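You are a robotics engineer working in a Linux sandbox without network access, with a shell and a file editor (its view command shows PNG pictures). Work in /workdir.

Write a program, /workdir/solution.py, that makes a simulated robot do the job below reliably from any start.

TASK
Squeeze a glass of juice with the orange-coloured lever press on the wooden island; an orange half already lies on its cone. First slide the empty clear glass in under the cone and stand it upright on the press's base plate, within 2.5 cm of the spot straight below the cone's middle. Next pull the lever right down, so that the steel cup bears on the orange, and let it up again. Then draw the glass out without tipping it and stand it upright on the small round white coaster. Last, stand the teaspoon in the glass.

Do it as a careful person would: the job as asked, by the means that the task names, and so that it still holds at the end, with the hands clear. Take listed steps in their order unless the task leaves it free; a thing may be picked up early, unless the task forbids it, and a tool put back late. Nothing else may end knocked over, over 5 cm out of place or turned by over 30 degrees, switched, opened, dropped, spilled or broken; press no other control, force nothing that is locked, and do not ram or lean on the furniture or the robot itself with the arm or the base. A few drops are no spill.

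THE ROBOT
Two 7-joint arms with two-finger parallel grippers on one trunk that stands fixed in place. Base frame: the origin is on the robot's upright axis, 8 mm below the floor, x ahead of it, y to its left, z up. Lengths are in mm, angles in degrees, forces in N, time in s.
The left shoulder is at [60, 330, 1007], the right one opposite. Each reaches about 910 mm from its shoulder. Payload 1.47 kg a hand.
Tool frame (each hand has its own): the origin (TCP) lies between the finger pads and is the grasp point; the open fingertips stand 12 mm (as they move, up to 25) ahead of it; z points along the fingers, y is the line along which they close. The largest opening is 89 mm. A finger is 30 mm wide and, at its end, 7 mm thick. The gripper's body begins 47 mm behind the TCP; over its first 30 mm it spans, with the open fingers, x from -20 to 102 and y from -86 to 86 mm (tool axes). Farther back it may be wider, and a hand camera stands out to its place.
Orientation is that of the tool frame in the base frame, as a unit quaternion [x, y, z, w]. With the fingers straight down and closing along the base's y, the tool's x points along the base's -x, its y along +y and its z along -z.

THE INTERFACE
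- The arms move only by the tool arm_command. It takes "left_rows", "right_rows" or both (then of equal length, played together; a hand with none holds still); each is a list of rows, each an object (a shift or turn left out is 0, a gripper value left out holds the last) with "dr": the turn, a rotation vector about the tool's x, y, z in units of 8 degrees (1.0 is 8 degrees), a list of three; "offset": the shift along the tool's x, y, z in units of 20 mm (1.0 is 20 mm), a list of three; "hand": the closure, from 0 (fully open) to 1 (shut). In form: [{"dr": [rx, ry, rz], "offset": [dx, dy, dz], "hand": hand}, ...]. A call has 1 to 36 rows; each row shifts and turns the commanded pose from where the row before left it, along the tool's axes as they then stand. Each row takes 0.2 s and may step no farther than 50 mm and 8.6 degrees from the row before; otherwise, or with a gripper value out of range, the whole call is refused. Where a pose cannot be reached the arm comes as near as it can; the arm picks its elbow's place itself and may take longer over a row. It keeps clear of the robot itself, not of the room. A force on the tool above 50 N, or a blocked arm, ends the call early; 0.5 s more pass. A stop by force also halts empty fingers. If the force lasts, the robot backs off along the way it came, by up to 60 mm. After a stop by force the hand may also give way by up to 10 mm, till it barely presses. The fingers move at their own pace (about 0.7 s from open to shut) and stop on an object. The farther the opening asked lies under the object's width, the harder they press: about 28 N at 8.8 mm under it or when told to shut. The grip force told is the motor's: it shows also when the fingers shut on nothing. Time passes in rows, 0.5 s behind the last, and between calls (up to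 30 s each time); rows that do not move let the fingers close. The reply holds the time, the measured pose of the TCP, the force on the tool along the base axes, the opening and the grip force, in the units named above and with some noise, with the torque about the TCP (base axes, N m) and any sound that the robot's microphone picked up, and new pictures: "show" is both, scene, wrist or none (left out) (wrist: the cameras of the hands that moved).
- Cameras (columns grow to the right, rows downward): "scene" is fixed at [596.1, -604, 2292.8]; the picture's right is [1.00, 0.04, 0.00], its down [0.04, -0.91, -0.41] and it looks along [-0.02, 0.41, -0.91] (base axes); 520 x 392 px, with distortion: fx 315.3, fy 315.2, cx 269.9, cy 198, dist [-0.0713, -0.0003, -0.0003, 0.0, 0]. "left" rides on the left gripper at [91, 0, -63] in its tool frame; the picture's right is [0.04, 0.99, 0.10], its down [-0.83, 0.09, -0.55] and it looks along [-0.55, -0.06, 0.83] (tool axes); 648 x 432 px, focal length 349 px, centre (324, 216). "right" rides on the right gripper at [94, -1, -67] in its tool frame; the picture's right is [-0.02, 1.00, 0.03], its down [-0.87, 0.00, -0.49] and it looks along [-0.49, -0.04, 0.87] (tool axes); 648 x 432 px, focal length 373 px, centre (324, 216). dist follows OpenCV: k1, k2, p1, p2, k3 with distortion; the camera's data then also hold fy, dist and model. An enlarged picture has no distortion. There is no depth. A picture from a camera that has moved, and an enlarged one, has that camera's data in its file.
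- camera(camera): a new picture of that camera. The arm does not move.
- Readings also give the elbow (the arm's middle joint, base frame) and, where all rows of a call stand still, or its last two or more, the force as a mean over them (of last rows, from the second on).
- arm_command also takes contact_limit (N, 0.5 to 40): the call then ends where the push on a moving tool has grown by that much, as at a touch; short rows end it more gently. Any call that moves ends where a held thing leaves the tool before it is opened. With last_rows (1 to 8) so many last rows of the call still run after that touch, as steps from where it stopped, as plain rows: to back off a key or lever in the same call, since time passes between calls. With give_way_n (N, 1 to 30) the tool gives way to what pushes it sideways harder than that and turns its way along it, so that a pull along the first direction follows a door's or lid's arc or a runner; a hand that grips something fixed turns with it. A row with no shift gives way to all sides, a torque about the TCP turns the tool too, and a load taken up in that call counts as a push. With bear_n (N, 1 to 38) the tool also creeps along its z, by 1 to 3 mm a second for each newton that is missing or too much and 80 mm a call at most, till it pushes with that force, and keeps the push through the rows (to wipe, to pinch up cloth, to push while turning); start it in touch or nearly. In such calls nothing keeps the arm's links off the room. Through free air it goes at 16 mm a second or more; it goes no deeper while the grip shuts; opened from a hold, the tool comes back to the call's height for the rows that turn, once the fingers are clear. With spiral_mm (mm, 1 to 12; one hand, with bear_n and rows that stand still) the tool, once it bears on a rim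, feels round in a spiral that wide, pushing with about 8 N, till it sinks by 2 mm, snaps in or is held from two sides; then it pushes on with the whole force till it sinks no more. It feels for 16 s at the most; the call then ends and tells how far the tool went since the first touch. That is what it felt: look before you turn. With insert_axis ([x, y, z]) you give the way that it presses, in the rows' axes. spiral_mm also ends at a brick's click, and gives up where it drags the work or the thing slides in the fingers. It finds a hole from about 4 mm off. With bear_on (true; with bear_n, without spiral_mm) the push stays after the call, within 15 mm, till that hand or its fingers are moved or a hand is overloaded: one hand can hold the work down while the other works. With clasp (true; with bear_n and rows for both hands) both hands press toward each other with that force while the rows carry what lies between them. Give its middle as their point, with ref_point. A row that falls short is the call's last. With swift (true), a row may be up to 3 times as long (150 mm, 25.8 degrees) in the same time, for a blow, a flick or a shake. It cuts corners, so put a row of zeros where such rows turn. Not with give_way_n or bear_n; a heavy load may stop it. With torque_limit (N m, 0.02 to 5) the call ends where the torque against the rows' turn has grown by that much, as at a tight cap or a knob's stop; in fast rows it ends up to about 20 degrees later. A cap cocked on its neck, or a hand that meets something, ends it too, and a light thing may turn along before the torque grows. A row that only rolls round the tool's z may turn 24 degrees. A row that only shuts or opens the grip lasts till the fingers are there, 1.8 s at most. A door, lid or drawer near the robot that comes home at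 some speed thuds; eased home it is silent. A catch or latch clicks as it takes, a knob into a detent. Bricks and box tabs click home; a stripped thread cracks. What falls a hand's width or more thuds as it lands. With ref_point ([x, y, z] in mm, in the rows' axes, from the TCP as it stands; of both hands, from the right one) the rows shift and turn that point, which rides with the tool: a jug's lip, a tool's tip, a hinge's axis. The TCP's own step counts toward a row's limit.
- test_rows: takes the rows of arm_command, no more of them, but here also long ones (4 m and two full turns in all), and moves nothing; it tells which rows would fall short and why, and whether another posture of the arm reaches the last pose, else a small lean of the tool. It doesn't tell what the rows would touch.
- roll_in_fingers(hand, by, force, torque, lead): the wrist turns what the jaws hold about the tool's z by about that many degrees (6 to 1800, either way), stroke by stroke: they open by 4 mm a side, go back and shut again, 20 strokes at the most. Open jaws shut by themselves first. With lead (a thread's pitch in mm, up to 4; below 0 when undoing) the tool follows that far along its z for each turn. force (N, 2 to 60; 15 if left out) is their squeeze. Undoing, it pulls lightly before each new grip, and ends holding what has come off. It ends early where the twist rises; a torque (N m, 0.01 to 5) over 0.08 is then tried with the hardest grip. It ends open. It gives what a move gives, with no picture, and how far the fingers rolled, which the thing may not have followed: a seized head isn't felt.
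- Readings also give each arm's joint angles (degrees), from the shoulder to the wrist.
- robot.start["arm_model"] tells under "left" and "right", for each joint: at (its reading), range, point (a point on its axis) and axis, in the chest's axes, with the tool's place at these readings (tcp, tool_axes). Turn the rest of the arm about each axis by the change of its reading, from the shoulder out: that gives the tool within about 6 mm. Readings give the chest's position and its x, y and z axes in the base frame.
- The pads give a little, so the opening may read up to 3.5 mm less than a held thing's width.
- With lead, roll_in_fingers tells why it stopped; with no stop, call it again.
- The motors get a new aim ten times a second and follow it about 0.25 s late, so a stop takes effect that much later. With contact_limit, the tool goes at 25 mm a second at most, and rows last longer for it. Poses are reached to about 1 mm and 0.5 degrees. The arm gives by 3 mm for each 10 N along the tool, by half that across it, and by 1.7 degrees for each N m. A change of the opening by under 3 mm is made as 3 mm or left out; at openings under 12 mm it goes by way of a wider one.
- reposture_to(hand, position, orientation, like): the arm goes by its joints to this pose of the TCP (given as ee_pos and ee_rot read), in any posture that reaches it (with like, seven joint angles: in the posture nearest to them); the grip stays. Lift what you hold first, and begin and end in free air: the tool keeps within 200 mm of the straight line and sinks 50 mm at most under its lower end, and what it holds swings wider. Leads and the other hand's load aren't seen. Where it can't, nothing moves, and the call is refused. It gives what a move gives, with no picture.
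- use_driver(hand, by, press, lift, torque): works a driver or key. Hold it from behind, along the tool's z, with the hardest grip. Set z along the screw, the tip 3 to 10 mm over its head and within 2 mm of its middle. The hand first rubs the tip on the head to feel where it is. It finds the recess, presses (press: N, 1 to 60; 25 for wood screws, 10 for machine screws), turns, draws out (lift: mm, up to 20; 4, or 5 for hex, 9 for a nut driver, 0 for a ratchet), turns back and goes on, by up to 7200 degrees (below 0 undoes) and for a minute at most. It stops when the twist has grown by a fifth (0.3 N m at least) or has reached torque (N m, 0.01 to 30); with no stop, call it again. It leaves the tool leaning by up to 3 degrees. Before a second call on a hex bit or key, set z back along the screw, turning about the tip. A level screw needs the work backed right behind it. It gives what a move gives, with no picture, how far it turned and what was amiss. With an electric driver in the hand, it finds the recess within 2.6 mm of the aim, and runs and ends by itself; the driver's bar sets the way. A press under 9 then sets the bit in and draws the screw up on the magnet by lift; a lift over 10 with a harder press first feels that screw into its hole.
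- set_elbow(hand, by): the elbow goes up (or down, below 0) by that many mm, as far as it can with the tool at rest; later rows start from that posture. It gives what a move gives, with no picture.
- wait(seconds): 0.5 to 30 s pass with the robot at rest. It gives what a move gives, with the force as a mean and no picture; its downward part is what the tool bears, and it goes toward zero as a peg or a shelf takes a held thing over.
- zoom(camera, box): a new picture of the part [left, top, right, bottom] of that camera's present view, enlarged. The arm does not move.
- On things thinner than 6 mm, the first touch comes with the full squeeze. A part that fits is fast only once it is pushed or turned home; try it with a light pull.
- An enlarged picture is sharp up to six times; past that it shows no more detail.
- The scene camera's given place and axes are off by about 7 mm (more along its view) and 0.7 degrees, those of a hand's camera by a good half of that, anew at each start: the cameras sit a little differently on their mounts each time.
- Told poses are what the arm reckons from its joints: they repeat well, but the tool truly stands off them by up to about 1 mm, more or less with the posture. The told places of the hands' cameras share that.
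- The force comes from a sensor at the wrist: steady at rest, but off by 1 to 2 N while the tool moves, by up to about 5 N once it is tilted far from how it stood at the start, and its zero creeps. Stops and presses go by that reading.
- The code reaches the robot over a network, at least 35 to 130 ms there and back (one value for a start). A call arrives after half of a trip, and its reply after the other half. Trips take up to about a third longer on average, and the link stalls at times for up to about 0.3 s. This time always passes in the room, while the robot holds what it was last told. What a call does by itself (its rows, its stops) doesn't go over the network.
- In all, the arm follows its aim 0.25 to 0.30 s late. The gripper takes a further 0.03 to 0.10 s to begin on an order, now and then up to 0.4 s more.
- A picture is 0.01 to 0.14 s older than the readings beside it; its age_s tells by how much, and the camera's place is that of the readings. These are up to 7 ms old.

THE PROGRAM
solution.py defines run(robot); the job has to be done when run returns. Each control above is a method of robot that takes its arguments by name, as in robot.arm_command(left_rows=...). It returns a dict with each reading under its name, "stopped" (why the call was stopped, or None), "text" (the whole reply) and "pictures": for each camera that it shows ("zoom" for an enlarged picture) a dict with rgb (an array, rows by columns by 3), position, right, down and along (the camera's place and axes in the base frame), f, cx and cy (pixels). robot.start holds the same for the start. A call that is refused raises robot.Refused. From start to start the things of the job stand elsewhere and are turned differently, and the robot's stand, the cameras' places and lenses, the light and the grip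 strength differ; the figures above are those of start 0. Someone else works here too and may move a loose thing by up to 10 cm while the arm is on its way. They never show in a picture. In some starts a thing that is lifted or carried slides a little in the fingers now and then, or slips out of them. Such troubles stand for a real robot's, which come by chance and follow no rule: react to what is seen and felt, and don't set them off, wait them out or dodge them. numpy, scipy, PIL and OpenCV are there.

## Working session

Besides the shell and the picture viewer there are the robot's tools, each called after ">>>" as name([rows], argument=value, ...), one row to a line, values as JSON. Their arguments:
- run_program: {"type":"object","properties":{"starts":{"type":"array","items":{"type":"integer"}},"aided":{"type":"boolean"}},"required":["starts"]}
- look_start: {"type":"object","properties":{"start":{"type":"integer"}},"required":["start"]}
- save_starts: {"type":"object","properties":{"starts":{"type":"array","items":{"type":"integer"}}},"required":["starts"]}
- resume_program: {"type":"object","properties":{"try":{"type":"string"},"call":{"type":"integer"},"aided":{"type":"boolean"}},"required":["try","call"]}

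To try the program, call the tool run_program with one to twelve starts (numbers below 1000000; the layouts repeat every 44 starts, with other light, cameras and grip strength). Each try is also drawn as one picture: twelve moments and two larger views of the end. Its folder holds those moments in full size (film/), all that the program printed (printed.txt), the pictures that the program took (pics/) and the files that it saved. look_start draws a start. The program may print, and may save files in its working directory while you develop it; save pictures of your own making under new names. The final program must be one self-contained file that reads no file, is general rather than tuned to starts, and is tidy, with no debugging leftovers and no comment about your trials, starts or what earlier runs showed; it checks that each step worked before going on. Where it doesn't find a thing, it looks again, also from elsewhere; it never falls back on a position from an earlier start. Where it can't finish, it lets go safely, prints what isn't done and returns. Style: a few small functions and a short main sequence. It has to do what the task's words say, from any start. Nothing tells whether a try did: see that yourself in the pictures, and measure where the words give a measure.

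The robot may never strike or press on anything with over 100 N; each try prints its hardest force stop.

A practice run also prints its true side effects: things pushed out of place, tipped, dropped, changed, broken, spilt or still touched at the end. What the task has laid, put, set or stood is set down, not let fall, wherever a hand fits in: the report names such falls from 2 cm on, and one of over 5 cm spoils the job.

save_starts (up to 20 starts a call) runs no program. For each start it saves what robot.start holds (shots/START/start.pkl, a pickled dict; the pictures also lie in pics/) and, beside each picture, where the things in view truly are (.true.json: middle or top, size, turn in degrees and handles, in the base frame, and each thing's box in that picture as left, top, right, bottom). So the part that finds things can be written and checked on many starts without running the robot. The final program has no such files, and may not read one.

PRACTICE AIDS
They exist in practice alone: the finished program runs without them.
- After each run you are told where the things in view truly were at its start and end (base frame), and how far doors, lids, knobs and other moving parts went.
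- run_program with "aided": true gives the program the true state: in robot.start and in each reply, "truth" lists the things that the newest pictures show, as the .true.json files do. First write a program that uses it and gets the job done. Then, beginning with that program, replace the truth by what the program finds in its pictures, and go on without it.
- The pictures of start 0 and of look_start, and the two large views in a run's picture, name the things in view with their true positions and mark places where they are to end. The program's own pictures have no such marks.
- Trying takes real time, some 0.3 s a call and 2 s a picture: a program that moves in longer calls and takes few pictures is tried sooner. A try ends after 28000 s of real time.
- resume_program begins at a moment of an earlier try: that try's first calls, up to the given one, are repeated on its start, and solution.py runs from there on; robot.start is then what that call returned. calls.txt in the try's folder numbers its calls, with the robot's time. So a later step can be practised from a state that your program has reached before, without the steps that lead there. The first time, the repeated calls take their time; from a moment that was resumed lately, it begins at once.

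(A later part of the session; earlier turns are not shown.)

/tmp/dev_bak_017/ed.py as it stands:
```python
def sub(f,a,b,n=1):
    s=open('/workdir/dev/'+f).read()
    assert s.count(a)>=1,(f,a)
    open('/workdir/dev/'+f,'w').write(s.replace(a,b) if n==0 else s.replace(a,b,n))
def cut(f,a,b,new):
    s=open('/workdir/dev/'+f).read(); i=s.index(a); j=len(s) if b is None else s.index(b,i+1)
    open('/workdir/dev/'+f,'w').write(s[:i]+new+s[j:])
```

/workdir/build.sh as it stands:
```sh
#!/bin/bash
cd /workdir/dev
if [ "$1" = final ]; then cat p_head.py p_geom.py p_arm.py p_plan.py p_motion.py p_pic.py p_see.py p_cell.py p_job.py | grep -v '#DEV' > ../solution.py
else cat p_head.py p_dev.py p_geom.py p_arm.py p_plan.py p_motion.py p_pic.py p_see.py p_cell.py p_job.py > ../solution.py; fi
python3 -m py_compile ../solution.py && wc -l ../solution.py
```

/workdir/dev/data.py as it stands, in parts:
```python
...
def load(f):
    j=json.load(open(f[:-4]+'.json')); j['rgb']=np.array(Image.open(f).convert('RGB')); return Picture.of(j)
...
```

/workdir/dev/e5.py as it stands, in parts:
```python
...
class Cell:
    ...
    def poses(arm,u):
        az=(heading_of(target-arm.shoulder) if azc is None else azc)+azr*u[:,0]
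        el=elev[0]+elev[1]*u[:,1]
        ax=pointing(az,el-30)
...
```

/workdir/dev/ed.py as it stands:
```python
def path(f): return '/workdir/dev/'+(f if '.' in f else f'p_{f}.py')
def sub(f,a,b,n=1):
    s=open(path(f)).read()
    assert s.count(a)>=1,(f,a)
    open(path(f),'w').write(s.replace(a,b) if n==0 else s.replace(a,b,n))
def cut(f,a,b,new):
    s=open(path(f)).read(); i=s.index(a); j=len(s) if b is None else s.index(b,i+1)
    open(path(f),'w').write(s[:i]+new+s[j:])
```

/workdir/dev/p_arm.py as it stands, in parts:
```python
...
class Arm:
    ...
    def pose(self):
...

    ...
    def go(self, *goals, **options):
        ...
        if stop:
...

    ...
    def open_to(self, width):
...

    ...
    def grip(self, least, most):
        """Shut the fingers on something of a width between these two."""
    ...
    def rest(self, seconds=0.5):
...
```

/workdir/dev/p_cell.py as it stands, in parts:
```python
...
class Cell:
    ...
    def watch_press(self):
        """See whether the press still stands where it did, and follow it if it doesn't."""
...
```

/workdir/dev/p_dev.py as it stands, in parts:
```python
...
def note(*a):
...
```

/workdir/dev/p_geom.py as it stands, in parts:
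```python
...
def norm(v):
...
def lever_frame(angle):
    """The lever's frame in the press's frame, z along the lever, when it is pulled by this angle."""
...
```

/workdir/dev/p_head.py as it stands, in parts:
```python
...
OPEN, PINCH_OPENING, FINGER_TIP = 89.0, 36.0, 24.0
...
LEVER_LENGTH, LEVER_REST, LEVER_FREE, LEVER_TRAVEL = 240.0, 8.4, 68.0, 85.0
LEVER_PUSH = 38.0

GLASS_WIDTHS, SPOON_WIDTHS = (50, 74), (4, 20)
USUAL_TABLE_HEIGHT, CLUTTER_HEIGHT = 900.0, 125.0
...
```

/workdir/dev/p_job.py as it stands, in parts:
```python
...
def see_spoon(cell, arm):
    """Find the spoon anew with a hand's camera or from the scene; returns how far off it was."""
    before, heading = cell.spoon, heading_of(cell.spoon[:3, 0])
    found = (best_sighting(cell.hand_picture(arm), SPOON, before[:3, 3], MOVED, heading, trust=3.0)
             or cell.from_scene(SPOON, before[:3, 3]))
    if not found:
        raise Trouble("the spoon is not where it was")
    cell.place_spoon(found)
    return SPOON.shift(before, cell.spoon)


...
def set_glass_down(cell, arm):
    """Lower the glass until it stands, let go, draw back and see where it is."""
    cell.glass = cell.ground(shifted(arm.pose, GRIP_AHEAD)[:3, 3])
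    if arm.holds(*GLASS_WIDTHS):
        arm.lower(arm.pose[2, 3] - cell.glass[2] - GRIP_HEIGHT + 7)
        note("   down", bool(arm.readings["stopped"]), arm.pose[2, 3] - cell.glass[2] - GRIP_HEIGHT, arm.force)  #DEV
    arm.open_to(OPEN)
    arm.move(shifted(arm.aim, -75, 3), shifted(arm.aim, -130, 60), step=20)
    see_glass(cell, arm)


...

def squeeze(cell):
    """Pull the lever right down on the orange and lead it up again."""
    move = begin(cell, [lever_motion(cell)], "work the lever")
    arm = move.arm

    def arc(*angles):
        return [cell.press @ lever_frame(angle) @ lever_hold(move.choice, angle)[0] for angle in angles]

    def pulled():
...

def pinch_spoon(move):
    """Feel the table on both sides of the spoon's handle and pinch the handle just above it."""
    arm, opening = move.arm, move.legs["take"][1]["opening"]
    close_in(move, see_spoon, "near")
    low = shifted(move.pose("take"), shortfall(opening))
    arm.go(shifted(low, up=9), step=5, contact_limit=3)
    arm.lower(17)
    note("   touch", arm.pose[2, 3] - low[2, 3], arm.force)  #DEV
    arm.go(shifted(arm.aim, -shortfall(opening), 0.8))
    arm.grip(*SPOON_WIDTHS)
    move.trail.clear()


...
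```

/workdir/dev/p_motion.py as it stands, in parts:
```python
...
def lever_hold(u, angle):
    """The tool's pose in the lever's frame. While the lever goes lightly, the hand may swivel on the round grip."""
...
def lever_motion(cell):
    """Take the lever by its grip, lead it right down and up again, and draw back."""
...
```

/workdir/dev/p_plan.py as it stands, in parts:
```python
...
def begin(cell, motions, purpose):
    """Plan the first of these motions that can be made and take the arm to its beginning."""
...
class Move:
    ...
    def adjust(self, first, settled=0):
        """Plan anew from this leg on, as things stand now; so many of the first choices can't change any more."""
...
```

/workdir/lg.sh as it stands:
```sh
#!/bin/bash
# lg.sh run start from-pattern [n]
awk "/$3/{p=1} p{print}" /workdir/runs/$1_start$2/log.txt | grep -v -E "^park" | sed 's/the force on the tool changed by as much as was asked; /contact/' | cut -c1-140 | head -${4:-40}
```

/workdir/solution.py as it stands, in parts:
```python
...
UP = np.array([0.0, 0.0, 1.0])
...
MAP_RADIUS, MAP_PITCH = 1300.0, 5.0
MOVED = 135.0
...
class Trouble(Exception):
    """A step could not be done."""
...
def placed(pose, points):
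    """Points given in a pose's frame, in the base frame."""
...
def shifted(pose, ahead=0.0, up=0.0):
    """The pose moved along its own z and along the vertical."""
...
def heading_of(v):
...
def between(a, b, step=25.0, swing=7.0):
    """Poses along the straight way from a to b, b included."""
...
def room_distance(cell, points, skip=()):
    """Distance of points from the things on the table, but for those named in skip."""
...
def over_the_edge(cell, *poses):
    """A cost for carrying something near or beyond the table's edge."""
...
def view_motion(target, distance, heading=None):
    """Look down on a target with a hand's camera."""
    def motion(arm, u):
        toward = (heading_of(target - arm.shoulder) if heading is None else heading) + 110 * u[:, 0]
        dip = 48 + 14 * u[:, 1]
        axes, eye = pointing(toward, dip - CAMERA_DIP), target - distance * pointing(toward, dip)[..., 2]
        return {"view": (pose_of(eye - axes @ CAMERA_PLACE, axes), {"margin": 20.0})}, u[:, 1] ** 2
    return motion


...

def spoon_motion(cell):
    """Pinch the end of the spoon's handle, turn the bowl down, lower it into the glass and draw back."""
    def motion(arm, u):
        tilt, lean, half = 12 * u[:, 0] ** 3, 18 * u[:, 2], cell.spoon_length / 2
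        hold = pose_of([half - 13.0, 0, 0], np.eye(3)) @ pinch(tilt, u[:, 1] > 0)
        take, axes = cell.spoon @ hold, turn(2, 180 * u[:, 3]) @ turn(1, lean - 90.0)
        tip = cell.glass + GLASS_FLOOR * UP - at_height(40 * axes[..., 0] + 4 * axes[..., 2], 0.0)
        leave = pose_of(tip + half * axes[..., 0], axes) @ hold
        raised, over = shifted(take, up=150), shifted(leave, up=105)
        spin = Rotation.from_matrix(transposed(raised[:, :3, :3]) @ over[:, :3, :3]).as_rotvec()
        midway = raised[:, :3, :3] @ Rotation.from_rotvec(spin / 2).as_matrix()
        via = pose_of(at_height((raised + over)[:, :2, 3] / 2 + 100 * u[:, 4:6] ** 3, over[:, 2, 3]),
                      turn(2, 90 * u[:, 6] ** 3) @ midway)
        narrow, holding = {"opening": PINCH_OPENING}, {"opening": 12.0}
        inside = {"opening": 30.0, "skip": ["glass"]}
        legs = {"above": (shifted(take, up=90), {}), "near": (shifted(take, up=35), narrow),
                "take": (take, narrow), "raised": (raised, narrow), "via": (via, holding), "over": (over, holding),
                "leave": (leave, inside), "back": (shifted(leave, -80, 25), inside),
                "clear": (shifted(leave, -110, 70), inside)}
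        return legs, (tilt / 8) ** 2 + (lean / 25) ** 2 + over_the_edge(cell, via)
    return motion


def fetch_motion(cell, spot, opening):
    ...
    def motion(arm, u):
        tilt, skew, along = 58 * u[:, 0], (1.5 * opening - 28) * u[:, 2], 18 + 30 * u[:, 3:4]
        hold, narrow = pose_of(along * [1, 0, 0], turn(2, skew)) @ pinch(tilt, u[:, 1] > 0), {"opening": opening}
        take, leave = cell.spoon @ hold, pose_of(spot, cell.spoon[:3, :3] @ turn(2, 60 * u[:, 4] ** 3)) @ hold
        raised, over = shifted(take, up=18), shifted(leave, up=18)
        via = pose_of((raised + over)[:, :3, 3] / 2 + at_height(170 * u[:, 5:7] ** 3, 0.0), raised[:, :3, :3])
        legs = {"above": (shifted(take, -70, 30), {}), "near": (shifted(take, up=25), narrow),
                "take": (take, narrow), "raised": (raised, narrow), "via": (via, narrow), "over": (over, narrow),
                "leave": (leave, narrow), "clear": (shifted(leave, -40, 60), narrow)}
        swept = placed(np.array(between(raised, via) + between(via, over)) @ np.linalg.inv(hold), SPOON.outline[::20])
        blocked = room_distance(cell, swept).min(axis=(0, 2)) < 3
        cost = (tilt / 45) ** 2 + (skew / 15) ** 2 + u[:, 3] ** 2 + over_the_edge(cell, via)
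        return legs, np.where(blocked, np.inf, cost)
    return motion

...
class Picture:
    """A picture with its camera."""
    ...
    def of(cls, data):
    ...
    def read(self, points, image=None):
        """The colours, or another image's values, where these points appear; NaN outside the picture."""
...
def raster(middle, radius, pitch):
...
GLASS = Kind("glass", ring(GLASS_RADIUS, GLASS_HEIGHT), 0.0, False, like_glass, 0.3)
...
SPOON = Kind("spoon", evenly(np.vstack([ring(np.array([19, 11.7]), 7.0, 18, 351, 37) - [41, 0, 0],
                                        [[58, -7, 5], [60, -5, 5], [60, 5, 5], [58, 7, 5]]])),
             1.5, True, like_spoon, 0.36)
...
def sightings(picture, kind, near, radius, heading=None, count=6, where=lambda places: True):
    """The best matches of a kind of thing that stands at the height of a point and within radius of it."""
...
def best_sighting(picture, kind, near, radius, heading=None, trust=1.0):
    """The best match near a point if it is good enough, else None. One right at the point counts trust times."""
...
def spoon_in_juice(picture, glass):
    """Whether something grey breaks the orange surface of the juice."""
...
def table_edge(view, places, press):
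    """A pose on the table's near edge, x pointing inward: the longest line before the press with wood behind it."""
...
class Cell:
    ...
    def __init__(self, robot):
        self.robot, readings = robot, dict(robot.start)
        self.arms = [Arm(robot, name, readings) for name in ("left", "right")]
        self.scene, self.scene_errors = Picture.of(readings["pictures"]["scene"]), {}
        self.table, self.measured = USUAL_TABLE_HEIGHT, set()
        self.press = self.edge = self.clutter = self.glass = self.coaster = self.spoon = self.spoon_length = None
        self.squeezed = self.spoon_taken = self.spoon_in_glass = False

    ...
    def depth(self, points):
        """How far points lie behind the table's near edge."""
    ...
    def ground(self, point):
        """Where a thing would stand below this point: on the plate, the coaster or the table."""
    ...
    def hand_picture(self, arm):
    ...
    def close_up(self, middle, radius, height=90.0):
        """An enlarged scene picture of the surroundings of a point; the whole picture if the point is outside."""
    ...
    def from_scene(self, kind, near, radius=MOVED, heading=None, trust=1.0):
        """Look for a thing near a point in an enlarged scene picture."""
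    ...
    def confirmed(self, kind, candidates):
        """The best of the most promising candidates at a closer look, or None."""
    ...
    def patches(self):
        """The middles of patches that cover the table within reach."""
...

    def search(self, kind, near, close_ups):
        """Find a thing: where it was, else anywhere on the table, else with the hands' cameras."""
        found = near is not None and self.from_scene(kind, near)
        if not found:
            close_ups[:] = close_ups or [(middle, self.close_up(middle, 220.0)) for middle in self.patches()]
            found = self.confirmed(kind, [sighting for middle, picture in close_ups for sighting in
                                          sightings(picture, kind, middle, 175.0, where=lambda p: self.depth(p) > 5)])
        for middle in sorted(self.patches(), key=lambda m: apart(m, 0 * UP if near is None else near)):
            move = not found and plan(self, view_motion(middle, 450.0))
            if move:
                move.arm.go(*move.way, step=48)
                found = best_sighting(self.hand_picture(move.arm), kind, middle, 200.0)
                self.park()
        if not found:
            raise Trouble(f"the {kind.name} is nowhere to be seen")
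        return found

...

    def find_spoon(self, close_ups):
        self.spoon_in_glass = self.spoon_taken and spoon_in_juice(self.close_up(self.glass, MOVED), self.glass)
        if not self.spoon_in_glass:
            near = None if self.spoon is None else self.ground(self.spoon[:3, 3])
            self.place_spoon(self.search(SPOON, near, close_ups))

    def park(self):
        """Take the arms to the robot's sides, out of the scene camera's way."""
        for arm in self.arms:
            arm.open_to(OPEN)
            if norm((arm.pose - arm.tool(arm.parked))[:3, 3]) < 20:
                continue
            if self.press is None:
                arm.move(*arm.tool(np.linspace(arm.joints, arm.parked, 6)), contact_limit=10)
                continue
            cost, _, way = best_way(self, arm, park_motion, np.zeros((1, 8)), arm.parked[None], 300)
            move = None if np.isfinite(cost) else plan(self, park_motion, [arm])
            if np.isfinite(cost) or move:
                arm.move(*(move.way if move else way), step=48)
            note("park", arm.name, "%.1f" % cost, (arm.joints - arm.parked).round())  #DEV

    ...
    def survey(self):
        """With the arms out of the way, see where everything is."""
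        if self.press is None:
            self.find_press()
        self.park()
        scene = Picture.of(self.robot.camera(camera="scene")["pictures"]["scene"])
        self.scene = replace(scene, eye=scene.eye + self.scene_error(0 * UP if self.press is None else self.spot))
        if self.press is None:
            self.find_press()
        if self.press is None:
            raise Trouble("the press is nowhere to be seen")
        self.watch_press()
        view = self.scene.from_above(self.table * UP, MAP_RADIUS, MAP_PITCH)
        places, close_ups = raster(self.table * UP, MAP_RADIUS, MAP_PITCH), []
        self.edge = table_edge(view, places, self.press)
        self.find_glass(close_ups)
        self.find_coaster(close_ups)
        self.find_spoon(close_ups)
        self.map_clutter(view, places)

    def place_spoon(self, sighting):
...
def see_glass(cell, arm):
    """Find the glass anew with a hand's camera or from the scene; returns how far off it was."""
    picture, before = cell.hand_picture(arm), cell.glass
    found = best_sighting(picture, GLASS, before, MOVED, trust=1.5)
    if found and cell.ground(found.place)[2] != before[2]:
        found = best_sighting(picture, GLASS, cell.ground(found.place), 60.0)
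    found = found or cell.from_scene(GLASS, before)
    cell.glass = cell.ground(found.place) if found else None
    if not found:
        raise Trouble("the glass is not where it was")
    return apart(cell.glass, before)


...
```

View /tmp/a.png

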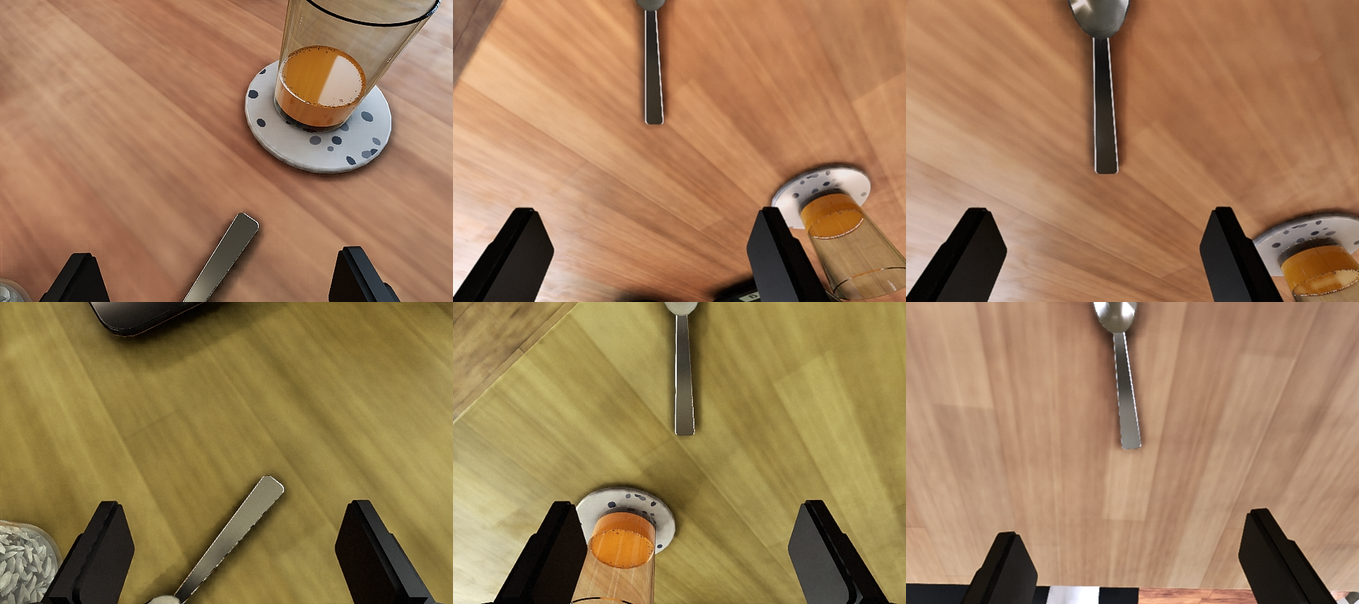

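```bash
cd /workdir && export OMP_NUM_THREADS=1 && cat > /tmp/e.py <<'E'
exec(open('dev/ed.py').read())
cut('job','''    before, heading = cell.spoon''','''    if not found:
        raise Trouble("the spoon is not''','''    picture, before = cell.hand_picture(arm), cell.spoon
    in_view = max(picture.shows(placed(before, SPOON.outline)).mean(), 0.4)
    found = (best_sighting(picture, SPOON, before[:3, 3], MOVED, heading_of(before[:3, 0]), trust=2.5 / in_view)
             or cell.from_scene(SPOON, before[:3, 3]))
''')
sub('job','best_sighting(picture, GLASS, before, MOVED, trust=1.5)','best_sighting(picture, GLASS, before, MOVED, trust=2.0)')
cut('cell','''    def search(self''','''        for middle in sorted(self.patches()''','''    def scan(self, kind, near):
        """Look for a thing with the scene camera: where it was, else anywhere on the table."""
        found = near is not None and self.from_scene(kind, near)
        if found:
            return found
        self.close_ups = self.close_ups or [(middle, self.close_up(middle, 220.0)) for middle in self.patches()]
        return self.confirmed(kind, [sighting for middle, picture in self.close_ups for sighting in
                                     sightings(picture, kind, middle, 175.0, where=lambda p: self.depth(p) > 5)])

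    def search(self, kind, near):
        """Find a thing with the scene camera, or else with the hands' cameras."""
        found = self.scan(kind, near)
''')
cut('cell','''    def find_spoon(''','''    def park(''','''    def find_spoon(self):
        """The spoon is in the glass if it shows there, and either was put there or, once taken, lies nowhere else."""
        near = None if self.spoon is None else self.ground(self.spoon[:3, 3])
        shows = self.spoon_taken and spoon_in_juice(self.close_up(self.glass, MOVED), self.glass)
        self.spoon_in_glass = shows and (self.spoon_in_glass or not self.scan(SPOON, near))
        if not self.spoon_in_glass:
            self.place_spoon(self.search(SPOON, near))

''')
sub('cell','''        places, close_ups = raster(self.table * UP, MAP_RADIUS, MAP_PITCH), []
        self.edge = table_edge(view, places, self.press)''','''        places = raster(self.table * UP, MAP_RADIUS, MAP_PITCH)
        self.edge, self.close_ups = table_edge(view, places, self.press), []''')
sub('cell',', close_ups)',')',0)
sub('cell','(close_ups)','()',0)
sub('cell','''self.scene, self.scene_errors = Picture.of(readings["pictures"]["scene"]), {}''','''self.scene, self.scene_errors, self.close_ups = Picture.of(readings["pictures"]["scene"]), {}, []''')
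# spoon sweep
sub('motion','''def spoon_motion(cell):''','''def bumps(cell, hold, *poses):
    """An infinite cost where the spoon, held like this, meets something on the way through these poses."""
    way = np.array([pose for a, b in zip(poses, poses[1:]) for pose in between(a, b, 60.0, 25.0)])
    swept = placed(way @ np.linalg.inv(hold), [[-55, 0, 0], [0, 0, 0], [55, 0, 0]])
    return np.where(room_distance(cell, swept).min(axis=(0, 2)) < 10, np.inf, 0)


def spoon_motion(cell):''')
sub('motion','raised, over = shifted(take, up=150)','raised, over = shifted(take, up=110 + 45 * u[:, 7])')
sub('motion','''        return legs, (tilt / 8) ** 2 + (lean / 25) ** 2 + over_the_edge(cell, via)''','''        cost = (tilt / 8) ** 2 + (lean / 25) ** 2 + 0.2 * u[:, 7] + over_the_edge(cell, via)
        return legs, cost + bumps(cell, hold, raised, via, over)''')
cut('motion','''        swept = placed(np.array(between(raised''','''    return motion''','''        cost = (tilt / 45) ** 2 + (skew / 15) ** 2 + u[:, 3] ** 2 + over_the_edge(cell, via)
        return legs, cost + bumps(cell, hold, raised, via, over)
''')
E
python3 /tmp/e.py; ./build.sh; grep -n close_ups solution.py | cut -c1-80; python3 dev/t_near.py 15 19 & python3 dev/offline.py 27 2 18 24 | cut -c130-; wait; grep -h "see glass hand" runs/019_start24/log.txt runs/019_start15/log.txt| awk '{print $NF}' | tr '\n' ' '
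```

```text
1473 ../solution.py
965:        self.scene, self.scene_errors, self.close_ups = Picture.of(readings[
1053:        self.close_ups = self.close_ups or [(middle, self.close_up(middle, 
1054:        return self.confirmed(kind, [sighting for middle, picture in self.c
1161:        self.edge, self.close_ups = table_edge(view, places, self.press), [
15 mid 120 end 101: spoon right 6.8; 1s
15 mid 101 end 141: spoon right 1.8; 1s
15 mid 83 end 92: spoon right 7.4; 1s
15 mid 118 end 153: spoon right 2.3; 1s
19 mid 130 end 85: spoon right 2.8; 1s
19 mid 86 end 72: Nfetch right 18.4; o60 [-0.1  0.6  0.9  0.2] spoon right 2.0; 7s
19 mid 131 end 151: spoon right 2.4; 1s
19 mid 118 end 84: spoon right 9.2; 1s
ss left 3.3; glass right 2.4; NOPLAN spoon; fetch left 9.0; tilt -58 skew 29 [ 660.6 -144.7]; spoon right 2.3; 15s
 spoon right 3.0; 10s
 spoon right 2.7; 11s
; spoon right 2.2; 10s
0.27 0.44 0.48 0.59 0.52 0.61 0.60 0.51 0.46 0.50 0.58 0.45 0.32 0.53 0.59 0.51 
```

```bash
cd /workdir && cat dev/truth.py && python3 -c "
import json;j=json.load(open('shots/3/pics/000_scene.true.json'));print(str(j)[:500])"; cat > /tmp/e.py <<'E'
exec(open('dev/ed.py').read())
sub('job','''    arm.move(shifted(arm.aim, -75, 3), shifted(arm.aim, -130, 60), step=20)
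''','''    arm.move(shifted(arm.aim, -75, 3), shifted(arm.aim, -130, 60), step=20)
    if "truth" in cell.robot.start: note("TRUE", cell.robot.camera(camera=arm.name).get("truth"))  #DEV
''')
cut('job','def squeeze','def pinch_spoon','''def lever_arc(move, *angles):
    """The hand's poses on the lever when that is pulled by these angles."""
    return [move.cell.press @ lever_frame(angle) @ lever_hold(move.choice, angle)[0] for angle in angles]


def pulled(move):
    """The angle by which the hand has pulled the lever."""
    _, y, z = placed(np.linalg.inv(move.cell.press @ lever_frame(0)), [move.arm.pose[:3, 3]])[0]
    return np.degrees(np.arctan2(-y, z))


def bear_down(move):
    """Push the lever on in small steps until it resists hard; returns whether it got right down under load."""
    arm, push, down = move.arm, 0.0, False
    arm.rest()
    idle, angle = arm.force, LEVER_FREE + 2
    while push < LEVER_PUSH and angle < LEVER_TRAVEL + 16:
        angle += 1.5 if push < 22 else 0.6
        stop = arm.move(*lever_arc(move, angle), step=3)
        arm.rest()
        push = (arm.force - idle) @ (move.cell.press @ lever_frame(angle))[:3, 1]
        down |= pulled(move) > LEVER_TRAVEL - 4 and push > 10
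        note("   lever", angle, "%.1f" % pulled(move), "push %.1f" % push, arm.force - idle, arm.opening)  #DEV
        if stop or norm(arm.force) > LEVER_PUSH + 5 or pulled(move) > LEVER_TRAVEL + 1:
            break
    arm.rest(1.5)
    return down


def squeeze(cell):
    """Pull the lever right down on the orange and lead it up again."""
    move = begin(cell, [lever_motion(cell)], "work the lever")
    arm = move.arm
    cell.watch_press()
    move.adjust("standoff")
    move.go("standoff", "take", step=15)
    try:
        arm.grip(*LEVER_WIDTHS)
        arm.go(*lever_arc(move, *np.linspace(0, LEVER_FREE, 18)), step=15, swing=5)
        cell.squeezed = bear_down(move)
    finally:
        arm.move(*lever_arc(move, *np.linspace(max(pulled(move), 0), 0, 22)), step=15, swing=5)
        note("   up", pulled(move), arm.force)  #DEV
        arm.open_to(OPEN)
        move.go("clear", step=20)
    if not cell.squeezed:
        cell.measured.discard("press")
        raise Trouble("the lever didn't go right down")


''')
sub('head','GLASS_WIDTHS, SPOON_WIDTHS = (50, 74), (4, 20)','GLASS_WIDTHS, LEVER_WIDTHS, SPOON_WIDTHS = (50, 74), (20, 36), (4, 20)')
E
python3 /tmp/e.py; ./build.sh; ./lg.sh 019 1 "STEP squeeze" 26
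```

```text
import json,pickle,numpy as np
def truth(s):
    d={}
    for cam in ('scene','left','right'):
        for x in json.load(open(f'/workdir/shots/{s}/pics/000_{cam}.true.json'))['things']: d.setdefault(x['name'],x)
    return d
def start(s): return pickle.load(open(f'/workdir/shots/{s}/start.pkl','rb'))
{'time_s': 0.0, 'things': [{'name': 'juice glass', 'centre': [572.0, -77.0, 944.0], 'size': [68.0, 66.0, 90.0], 'yaw': 67.0, 'tilt': 0, 'foot_top_z': [899.0, 989.0], 'box': [273, 215, 293, 239]}, {'name': 'citrus press cup stand', 'top': [608.0, 94.0, 917.0], 'size': [100.0, 100.0], 'yaw': 146.0}, {'name': 'citrus press lever', 'centre': [683.0, 148.0, 1413.0], 'handles': [[680.0, 143.0, 1454.0]], 'moves': 'turns', 'axis': [0.83, -0.56, 0.0], 'pivot': [670.0, 185.0, 1254.0], 'now': -0.0, 'shut_o
1488 ../solution.py
STEP squeeze 137.3
plan lever_motion left 2.7 400 [-0.65, -0.21, 0.46, -0.01, -0.52, -0.08]
      see press scene [602.1 424.3 909.6] off [ 0.2 -0.3] h -25.1 size 1.001 score 0.57
   standoff [ 572.7  496.2 1466.2] w 88.4 F [-0.9  0.1  0.6]
   take [ 656.2  464.8 1476.7] w 88.4 F [-0.5  0.6  0.4]
   grip 27.2 27.9 [-2.2 -3.1  0.4]
   free 67.8 [ 1.  -5.6  4.4] [-0.28, -0.06, 0.02] 27.6
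   lever 71.5 71.3 push -0.3 [ 0.3 -0.6 -0.2] 27.6
   lever 73.0 72.8 push 0.4 [ 0.2 -0.8  0.5] 27.6
   lever 74.5 74.2 push 0.2 [ 0.  -0.7  0.3] 27.6
   lever 76.0 75.6 push 1.8 [ 0.4 -0.7  1.9] 27.6
   lever 77.5 76.4 push 5.8 [ 2.  -1.1  5.8] 27.6
   lever 79.0 76.9 push 11.0 [ 4.7 -2.4 11. ] 27.6
   lever 80.5 77.6 push 15.3 [ 6.3 -2.9 15.3] 28.4
   lever 82.0 78.9 push 18.1 [ 7.1 -2.9 18.1] 28.4
   lever 83.5 80.0 push 20.6 [ 8.  -3.6 20.6] 28.4
      > 172.4 ['heard: thud']
   lever 85.0 81.1 push 22.2 [ 8.6 -3.7 22.3] 28.8
   lever 85.6 81.5 push 22.7 [ 8.8 -4.9 22.7] 28.8
   lever 86.2 82.0 push 23.6 [ 9.4 -4.9 23.6] 28.8
   lever 86.8 82.6 push 24.2 [ 9.4 -4.6 24.3] 29.2
   lever 87.4 82.9 push 25.6 [10.1 -5.4 25.7] 29.2
   lever 88.0 83.5 push 26.2 [10.2 -5.3 26.3] 29.2
   lever 88.6 83.9 push 27.3 [10.3 -5.5 27.4] 29.2
   lever 89.2 84.2 push 28.5 [10.4 -6.  28.6] 29.2
   lever 89.8 84.7 push 29.8 [10.9 -6.1 30. ] 29.2
```

```bash
cd /workdir && cat build.sh && wc -l dev/p_*.py solution.py
```

```text
#!/bin/bash
cd /workdir/dev
if [ "$1" = final ]; then cat p_head.py p_geom.py p_arm.py p_plan.py p_motion.py p_pic.py p_see.py p_cell.py p_job.py | grep -v '#DEV' > ../solution.py
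else cat p_head.py p_dev.py p_geom.py p_arm.py p_plan.py p_motion.py p_pic.py p_see.py p_cell.py p_job.py > ../solution.py; fi
python3 -m py_compile ../solution.py && wc -l ../solution.py
   149 dev/p_arm.py
   214 dev/p_cell.py
    11 dev/p_dev.py
    96 dev/p_geom.py
    55 dev/p_head.py
   320 dev/p_job.py
   135 dev/p_motion.py
    88 dev/p_pic.py
   175 dev/p_plan.py
   245 dev/p_see.py
  1488 solution.py
  2976 total
```

```bash
cd /workdir && cat dev/p_head.py dev/p_dev.py dev/p_geom.py dev/p_arm.py
```

```text
"""Squeeze a glass of juice with the lever press, stand it on the coaster and put the teaspoon in."""
from dataclasses import dataclass, replace
from functools import cached_property
from typing import Callable

import cv2
import numpy as np
from scipy import ndimage
from scipy.spatial.transform import Rotation

UP = np.array([0.0, 0.0, 1.0])
RNG = np.random.default_rng(0)

# The arm's links (mm), each in the frame of the joint before it.
UPPER_ARM = np.array([52.5, 0.0, 293.0])
FOREARM = np.array([-77.5, 0.0, 342.5])
WRIST = np.array([-76.0, 0.0, 246.7])
HALF_TURN = np.diag([-1.0, -1.0, 1.0])
# Balls (x, y, z, radius) that cover a shut finger with its knuckle, the rest of the hand, and the arm.
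FINGER_BALLS = np.array([[0, 3, 6, 15], [0, 9, -20, 17], [0, 24, -40, 19]], float)
HAND_BALLS = np.array([[0, 46, -70, 19], [0, -46, -70, 19], [0, 26, -70, 26], [0, -26, -70, 26],
                       [0, 20, -112, 33], [0, -20, -112, 33], [90, 0, -83, 18], [55, 0, -110, 14],
                       [0, 0, -160, 39], [0, 0, -203, 38], [0, 0, -245, 38], [45, 0, -225, 40]], float)
FOREARM_BALLS = np.array([[-77, 45, 342, 44], [-77, -45, 342, 44], [-77, 40, 270, 44], [-77, -40, 270, 44],
                          [-77, 0, 200, 55], [-77, 0, 130, 55], [-45, 0, 60, 75], [0, 0, 0, 85]], float)
UPPER_ARM_BALLS = np.array([[10, 0, 210, 60], [0, 0, 130, 65], [0, 0, 60, 75], [0, 0, 0, 80]], float)
MAST = ([-100.0, 0.0, 700.0], [-70.0, 0.0, 1550.0])
STRETCHED, PARK_SWING = 36.0, 105.0
OPEN, PINCH_OPENING, FINGER_TIP = 89.0, 36.0, 24.0
CAMERA_PLACE, CAMERA_DIP = np.array([90.0, 0.0, -65.0]), 30.0
# The silhouette of an open finger in its camera: lines (from, to, outward) in the tool's frame.
FINGER_EDGES = [([16.3, 51, -1], [16.3, 51, 7], [0, 1, 0]), ([16.3, 50, 9], [16.3, 47, 9], [0, 0, 1.4]),
                ([11.3, 44.4, 10], [-8.7, 44.4, 10], [0, -1, 0.5]), ([-14, 44.4, 2], [-14, 44.4, -11], [0, -1, 0])]

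# The press, in its own frame: origin on the table below the cone, x along the lever's axle, y to the back.
PLATE_HALF, PLATE_MIDDLE, PLATE_CORNER, PLATE_TOP = np.array([85.0, 125.0]), np.array([0.0, 20.0]), 35.0, 18.0
PIVOT = np.array([32.0, 110.0, 355.0])
LEVER_LENGTH, LEVER_REST, LEVER_FREE, LEVER_TRAVEL = 240.0, 8.4, 68.0, 85.0
LEVER_PUSH = 38.0

GLASS_WIDTHS, LEVER_WIDTHS, SPOON_WIDTHS = (50, 74), (20, 36), (4, 20)
USUAL_TABLE_HEIGHT, CLUTTER_HEIGHT = 900.0, 125.0
MAP_RADIUS, MAP_PITCH = 1300.0, 5.0
MOVED = 135.0
TOO_NEAR = 100.0
ATTEMPTS = 24
COASTER_TOP = 5.5
GLASS_RADIUS, GLASS_HEIGHT, GLASS_FLOOR, JUICE_LEVEL = 31.3, 86.0, 8.0, 26.0
# The glass is held this far above its foot and ahead of the TCP, and carried just clear of the plate.
GRIP_HEIGHT, GRIP_AHEAD, CARRY_HEIGHT = 58.0, 4.0, PLATE_TOP + 9.0


class Trouble(Exception):
    """A step could not be done."""



import time as _time
np.set_printoptions(precision=1, suppress=True, linewidth=170)
_N = [0]
def note(*a):
    with open("log.txt", "a") as f: print(*[round(float(x), 1) if isinstance(x, (float, np.floating)) else x for x in a], file=f)
def draw_map(cell, view, taken):
    im = np.nan_to_num(view.rgb); im[taken & ~ndimage.binary_erosion(taken)] = [0, 255, 255]
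    im[np.abs(cell.depth(raster(cell.table * UP, MAP_RADIUS, MAP_PITCH))) < 3] = [255, 0, 255]
    _N[0] += 1; cv2.imwrite("map%d.png" % _N[0], im[::-1, 220:, ::-1].clip(0, 255).astype(np.uint8))

# ---------------------------------------------------------------- geometry

def norm(v):
    return np.linalg.norm(v, axis=-1)


def apart(a, b):
    """Distance as seen from above."""
    return norm((a - b)[..., :2])


def turn(axis, degrees):
    """Rotation matrices about axis 0, 1 or 2."""
    angle = np.radians(degrees)
    i, j = (axis + 1) % 3, (axis + 2) % 3
    m = np.zeros(np.shape(angle) + (3, 3))
    m[..., axis, axis] = 1
    m[..., i, i] = m[..., j, j] = np.cos(angle)
    m[..., j, i] = np.sin(angle)
    m[..., i, j] = -m[..., j, i]
    return m


def transposed(m):
    return np.swapaxes(m, -1, -2)


def rotated(m, v):
    return np.einsum("...ij,...j->...i", m, v)


def pose_of(position, axes):
    """4 x 4 poses from positions and rotation matrices."""
    m = np.zeros(np.broadcast_shapes(np.shape(position)[:-1], np.shape(axes)[:-2]) + (4, 4))
    m[..., :3, :3], m[..., :3, 3], m[..., 3, 3] = axes, position, 1
    return m


def placed(pose, points):
    """Points given in a pose's frame, in the base frame."""
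    return np.asarray(points) @ transposed(pose[..., :3, :3]) + pose[..., None, :3, 3]


def shifted(pose, ahead=0.0, up=0.0):
    """The pose moved along its own z and along the vertical."""
    step = np.asarray(ahead)[..., None] * pose[..., :3, 2] + np.asarray(up)[..., None] * UP
    return pose_of(pose[..., :3, 3] + step, pose[..., :3, :3])


def pointing(heading, dip):
    """Tool axes with the fingers along a compass heading, dipped below level, and the camera on top."""
    return turn(2, heading) @ turn(1, 90.0 + np.asarray(dip)) @ HALF_TURN


def heading_of(v):
    return np.degrees(np.arctan2(v[..., 1], v[..., 0]))


def at_height(xy, z):
    xy = np.asarray(xy)[..., :2]
    return np.concatenate([xy, np.broadcast_to(z, xy.shape[:-1])[..., None]], axis=-1)


def between(a, b, step=25.0, swing=7.0):
    """Poses along the straight way from a to b, b included."""
    shift = b[..., :3, 3] - a[..., :3, 3]
    spin = Rotation.from_matrix(transposed(a[..., :3, :3]) @ b[..., :3, :3]).as_rotvec()
    count = int(max(np.max(norm(shift)) / step, np.degrees(np.max(norm(spin))) / swing)) + 1
    return [pose_of(a[..., :3, 3] + shift * t, a[..., :3, :3] @ Rotation.from_rotvec(spin * t).as_matrix())
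            for t in np.arange(1, count + 1) / count]


def to_rod(points, a, b):
    """Distance of points from the line segment a-b."""
    a, along = np.asarray(a, float), np.subtract(b, a)
    t = np.clip((points - a) @ along / (along @ along), 0, 1)
    return norm(points - a - t[..., None] * along)


def to_slab(sideways, z, low, high):
    """Distance from an upright prism, given the distance from its outline."""
    over = np.maximum(low - z, z - high)
    return np.hypot(np.maximum(sideways, 0), np.maximum(over, 0)) + np.minimum(np.maximum(sideways, over), 0)


def to_plate(xy):
    """Distance from the outline of the press's plate, in the press's frame."""
    d = np.abs(xy - PLATE_MIDDLE) - (PLATE_HALF - PLATE_CORNER)
    return norm(np.maximum(d, 0)) + np.minimum(d.max(axis=-1), 0) - PLATE_CORNER


def lever_frame(angle):
    """The lever's frame in the press's frame, z along the lever, when it is pulled by this angle."""
    return pose_of(PIVOT, turn(0, LEVER_REST + angle))


# ---------------------------------------------------------------- the arms

def shortfall(opening):
    """How much less far the fingers reach at this opening than at the pinch's, as they swing on their knuckles."""
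    return np.interp(opening, [PINCH_OPENING, 50, 60, 75, OPEN], [0, 1.6, 3.5, 7.2, 12])


class Arm:
    """One arm: its readings, its commands and its kinematics (joint angles in degrees, many at once)."""

    def __init__(self, robot, name, readings):
        self.robot, self.name, self.readings = robot, name, readings
        model = readings["arm_model"][name]
        self.shoulder = np.add(readings["chest position"], model["point"][0])
        self.limits = np.array(model["range"]).T
        self.signs = np.where(np.arange(7) % 2, 1.0, np.sign(model["axis"][0][2]))
        self.aim, self.camera_error = self.pose, np.zeros(3)
        self.parked = self.joints
        self.parked[0] += PARK_SWING * np.sign(self.shoulder[1])

    @property
    def joints(self):
        return self.signs * self.readings[self.name + "_joint angles"]

    @property
    def pose(self):
        axes = Rotation.from_quat(self.readings[self.name + "_ee_rot"]).as_matrix()
        return pose_of(self.readings[self.name + "_ee_pos"], axes)

    @property
    def opening(self):
        return self.readings[self.name + "_width"]

    @property
    def force(self):
        return np.array(self.readings[self.name + "_force"])

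    def send(self, rows, **options):
        """Play rows; returns why they ended early, or None."""
        reply = self.robot.arm_command(**{self.name + "_rows": rows}, **options)
        self.readings.update(reply)
        _x = [l for l in reply["text"].split("\n") if l and not l.startswith(("left_", "right_", "chest", "time", "left joints", "right joints", "stops so far"))]  #DEV
        if _x or reply["stopped"]: note("      >", reply["time_s"], [l.replace("the commanded pose now lies on the row's line, as far along as the tool got", "") for l in _x])  #DEV
        return reply["stopped"] or ("out of reach" if "out of reach" in reply["text"] else None)

    def move(self, *goals, step=35.0, swing=8.0, **options):
        """Go straight from pose to pose, in rows of this size; returns why the arm stopped early, or None."""
        path = [self.aim]
        for goal in goals:
            path += between(path[-1], goal, step, swing)
        for first in range(0, len(path) - 1, 36):
            part = np.array(path[first:first + 37])
            changes = np.linalg.inv(part[:-1]) @ part[1:]
            spins = Rotation.from_matrix(changes[:, :3, :3]).as_rotvec(degrees=True)
            stop = self.send([{"offset": (change[:3, 3] / 20).tolist(), "dr": (spin / 8).tolist()}
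                              for change, spin in zip(changes, spins)], **options)
            self.aim = part[-1]
            if stop:
                turned = np.abs(self.aim - self.pose)[:3, :3].max() > 0.015
                self.aim = self.pose if turned else pose_of(self.pose[:3, 3], self.aim[:3, :3])
                return stop
        return None

    def go(self, *goals, **options):
        stop = self.move(*goals, **options)
        if stop:
            raise Trouble(f"the {self.name} arm stopped: {stop}")

    def lower(self, distance):
        """Go down gently, by this much at most; returns whether something was touched."""
        return bool(self.move(shifted(self.aim, up=-distance), step=2 if distance < 80 else 4, contact_limit=3))

    def open_to(self, width):
        if abs(self.opening - width) > 3:
            self.send([{"hand": float(1 - width / OPEN)}, {}])

    def holds(self, least, most):
        return least < self.opening < most and self.readings[self.name + "_finger_force"] > 8

    def grip(self, least, most):
        """Shut the fingers on something of a width between these two."""
        self.open_to(0)
        note("   grip", self.opening, self.readings[self.name + "_finger_force"], self.force)  #DEV
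        if not self.holds(least, most):
            raise Trouble(f"the {self.name} hand got no proper grip")

    def rest(self, seconds=0.5):
        self.readings.update(self.robot.wait(seconds=seconds))

    def links(self, joints):
        """The axes of the seven links, and the elbow, the wrist and the tool's pose."""
        axes = [turn(2, joints[..., 0])]
        for i in range(1, 7):
            axes.append(axes[-1] @ turn(2 - i % 2, joints[..., i]))
        elbow = self.shoulder + axes[2] @ UPPER_ARM
        wrist = elbow + axes[3] @ FOREARM
        return axes, elbow, wrist, pose_of(wrist + axes[5] @ WRIST, axes[6] @ HALF_TURN)

    def tool(self, joints):
        return self.links(joints)[3]

    def balls(self, joints, opening=OPEN):
        """Centres and radii of the balls that cover the arm: fingers, hand, forearm, upper arm."""
        axes, elbow, _, tool = self.links(joints)
        finger = FINGER_BALLS + [0, opening / 2, -shortfall(opening), 0]
        fingers = np.stack([finger, finger * [1, -1, 1, 1]], axis=1).reshape(-1, 4)
        parts = [(tool, fingers), (tool, HAND_BALLS), (pose_of(elbow, axes[3]), FOREARM_BALLS),
                 (pose_of(self.shoulder, axes[2]), UPPER_ARM_BALLS)]
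        return (np.concatenate([placed(frame, balls[:, :3]) for frame, balls in parts], axis=-2),
                np.concatenate([balls[:, 3] for _, balls in parts]))

    def spans(self, poses):
        """Whether the arm is long enough for these poses."""
        x, y, z = rotated(transposed(poses[:, :3, :3]), poses[:, :3, 3] - self.shoulder).T
        return np.hypot(np.hypot(x, y) + WRIST[0], z - WRIST[2]) < norm(UPPER_ARM) + norm(FOREARM)

    def any_posture(self, poses):
        """For each pose one of the postures that reach it, picked by chance; NaN where the pick fails."""
        count = len(poses)
        q7 = RNG.uniform(*self.limits[:, 6], count)
        hand = poses[:, :3, :3] @ HALF_TURN @ turn(2, -q7)
        reach = poses[:, :3, 3] - self.shoulder - hand @ WRIST
        upper, fore = norm(UPPER_ARM), norm(FOREARM)
        with np.errstate(invalid="ignore"):
            bend = np.arccos((norm(reach) ** 2 - upper ** 2 - fore ** 2) / (2 * upper * fore))
            q4 = np.degrees(bend + np.arcsin(UPPER_ARM[0] / upper) - np.arcsin(FOREARM[0] / fore))
            in_fore, in_hand = turn(1, -q4) @ UPPER_ARM + FOREARM, rotated(transposed(hand), reach)
            flex = np.arccos(in_fore[:, 2] / np.hypot(in_hand[:, 0], in_hand[:, 2]))
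        q6 = np.degrees(RNG.choice([-1, 1], count) * flex - np.arctan2(in_hand[:, 0], in_hand[:, 2]))
        q5 = heading_of(in_fore) - heading_of(rotated(turn(1, q6), in_hand))
        top = hand @ turn(1, -q6) @ turn(2, -q5) @ turn(1, -q4)
        side = RNG.choice([-1, 1], (count, 1))
        q1, q3 = heading_of(side * top[:, :, 2]), heading_of(side * top[:, 2] * [-1, 1, 1])
        q2 = side[:, 0] * np.degrees(np.arccos(np.clip(top[:, 2, 2], -1, 1)))
        return (np.stack([q1, q2, q3, q4, q5, q6, q7], axis=1) + 180) % 360 - 180

    def stepped(self, joints, poses):
        """The postures after a short step to these poses, made with the least joint motion, as the arm does."""
        axes, elbow, wrist, tool = self.links(joints)
        tip = tool[:, :3, 3]
        spins = np.stack([axes[i][:, :, 2 - i % 2] for i in range(7)], axis=1)
        levers = np.stack([tip - p for p in [self.shoulder] * 3 + [elbow, wrist, wrist, tip]], axis=1)
        effect = np.concatenate([np.cross(spins, levers) / 1000, spins], axis=2)
        twist = 0.5 * np.cross(transposed(tool[:, :3, :3]), transposed(poses[:, :3, :3])).sum(axis=1)
        error = np.concatenate([(poses[:, :3, 3] - tip) / 1000, twist], axis=1)[..., None]
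        step = effect @ np.linalg.solve(transposed(effect) @ effect + 1e-6 * np.eye(6), error)
        return joints + np.degrees(step[..., 0])
```

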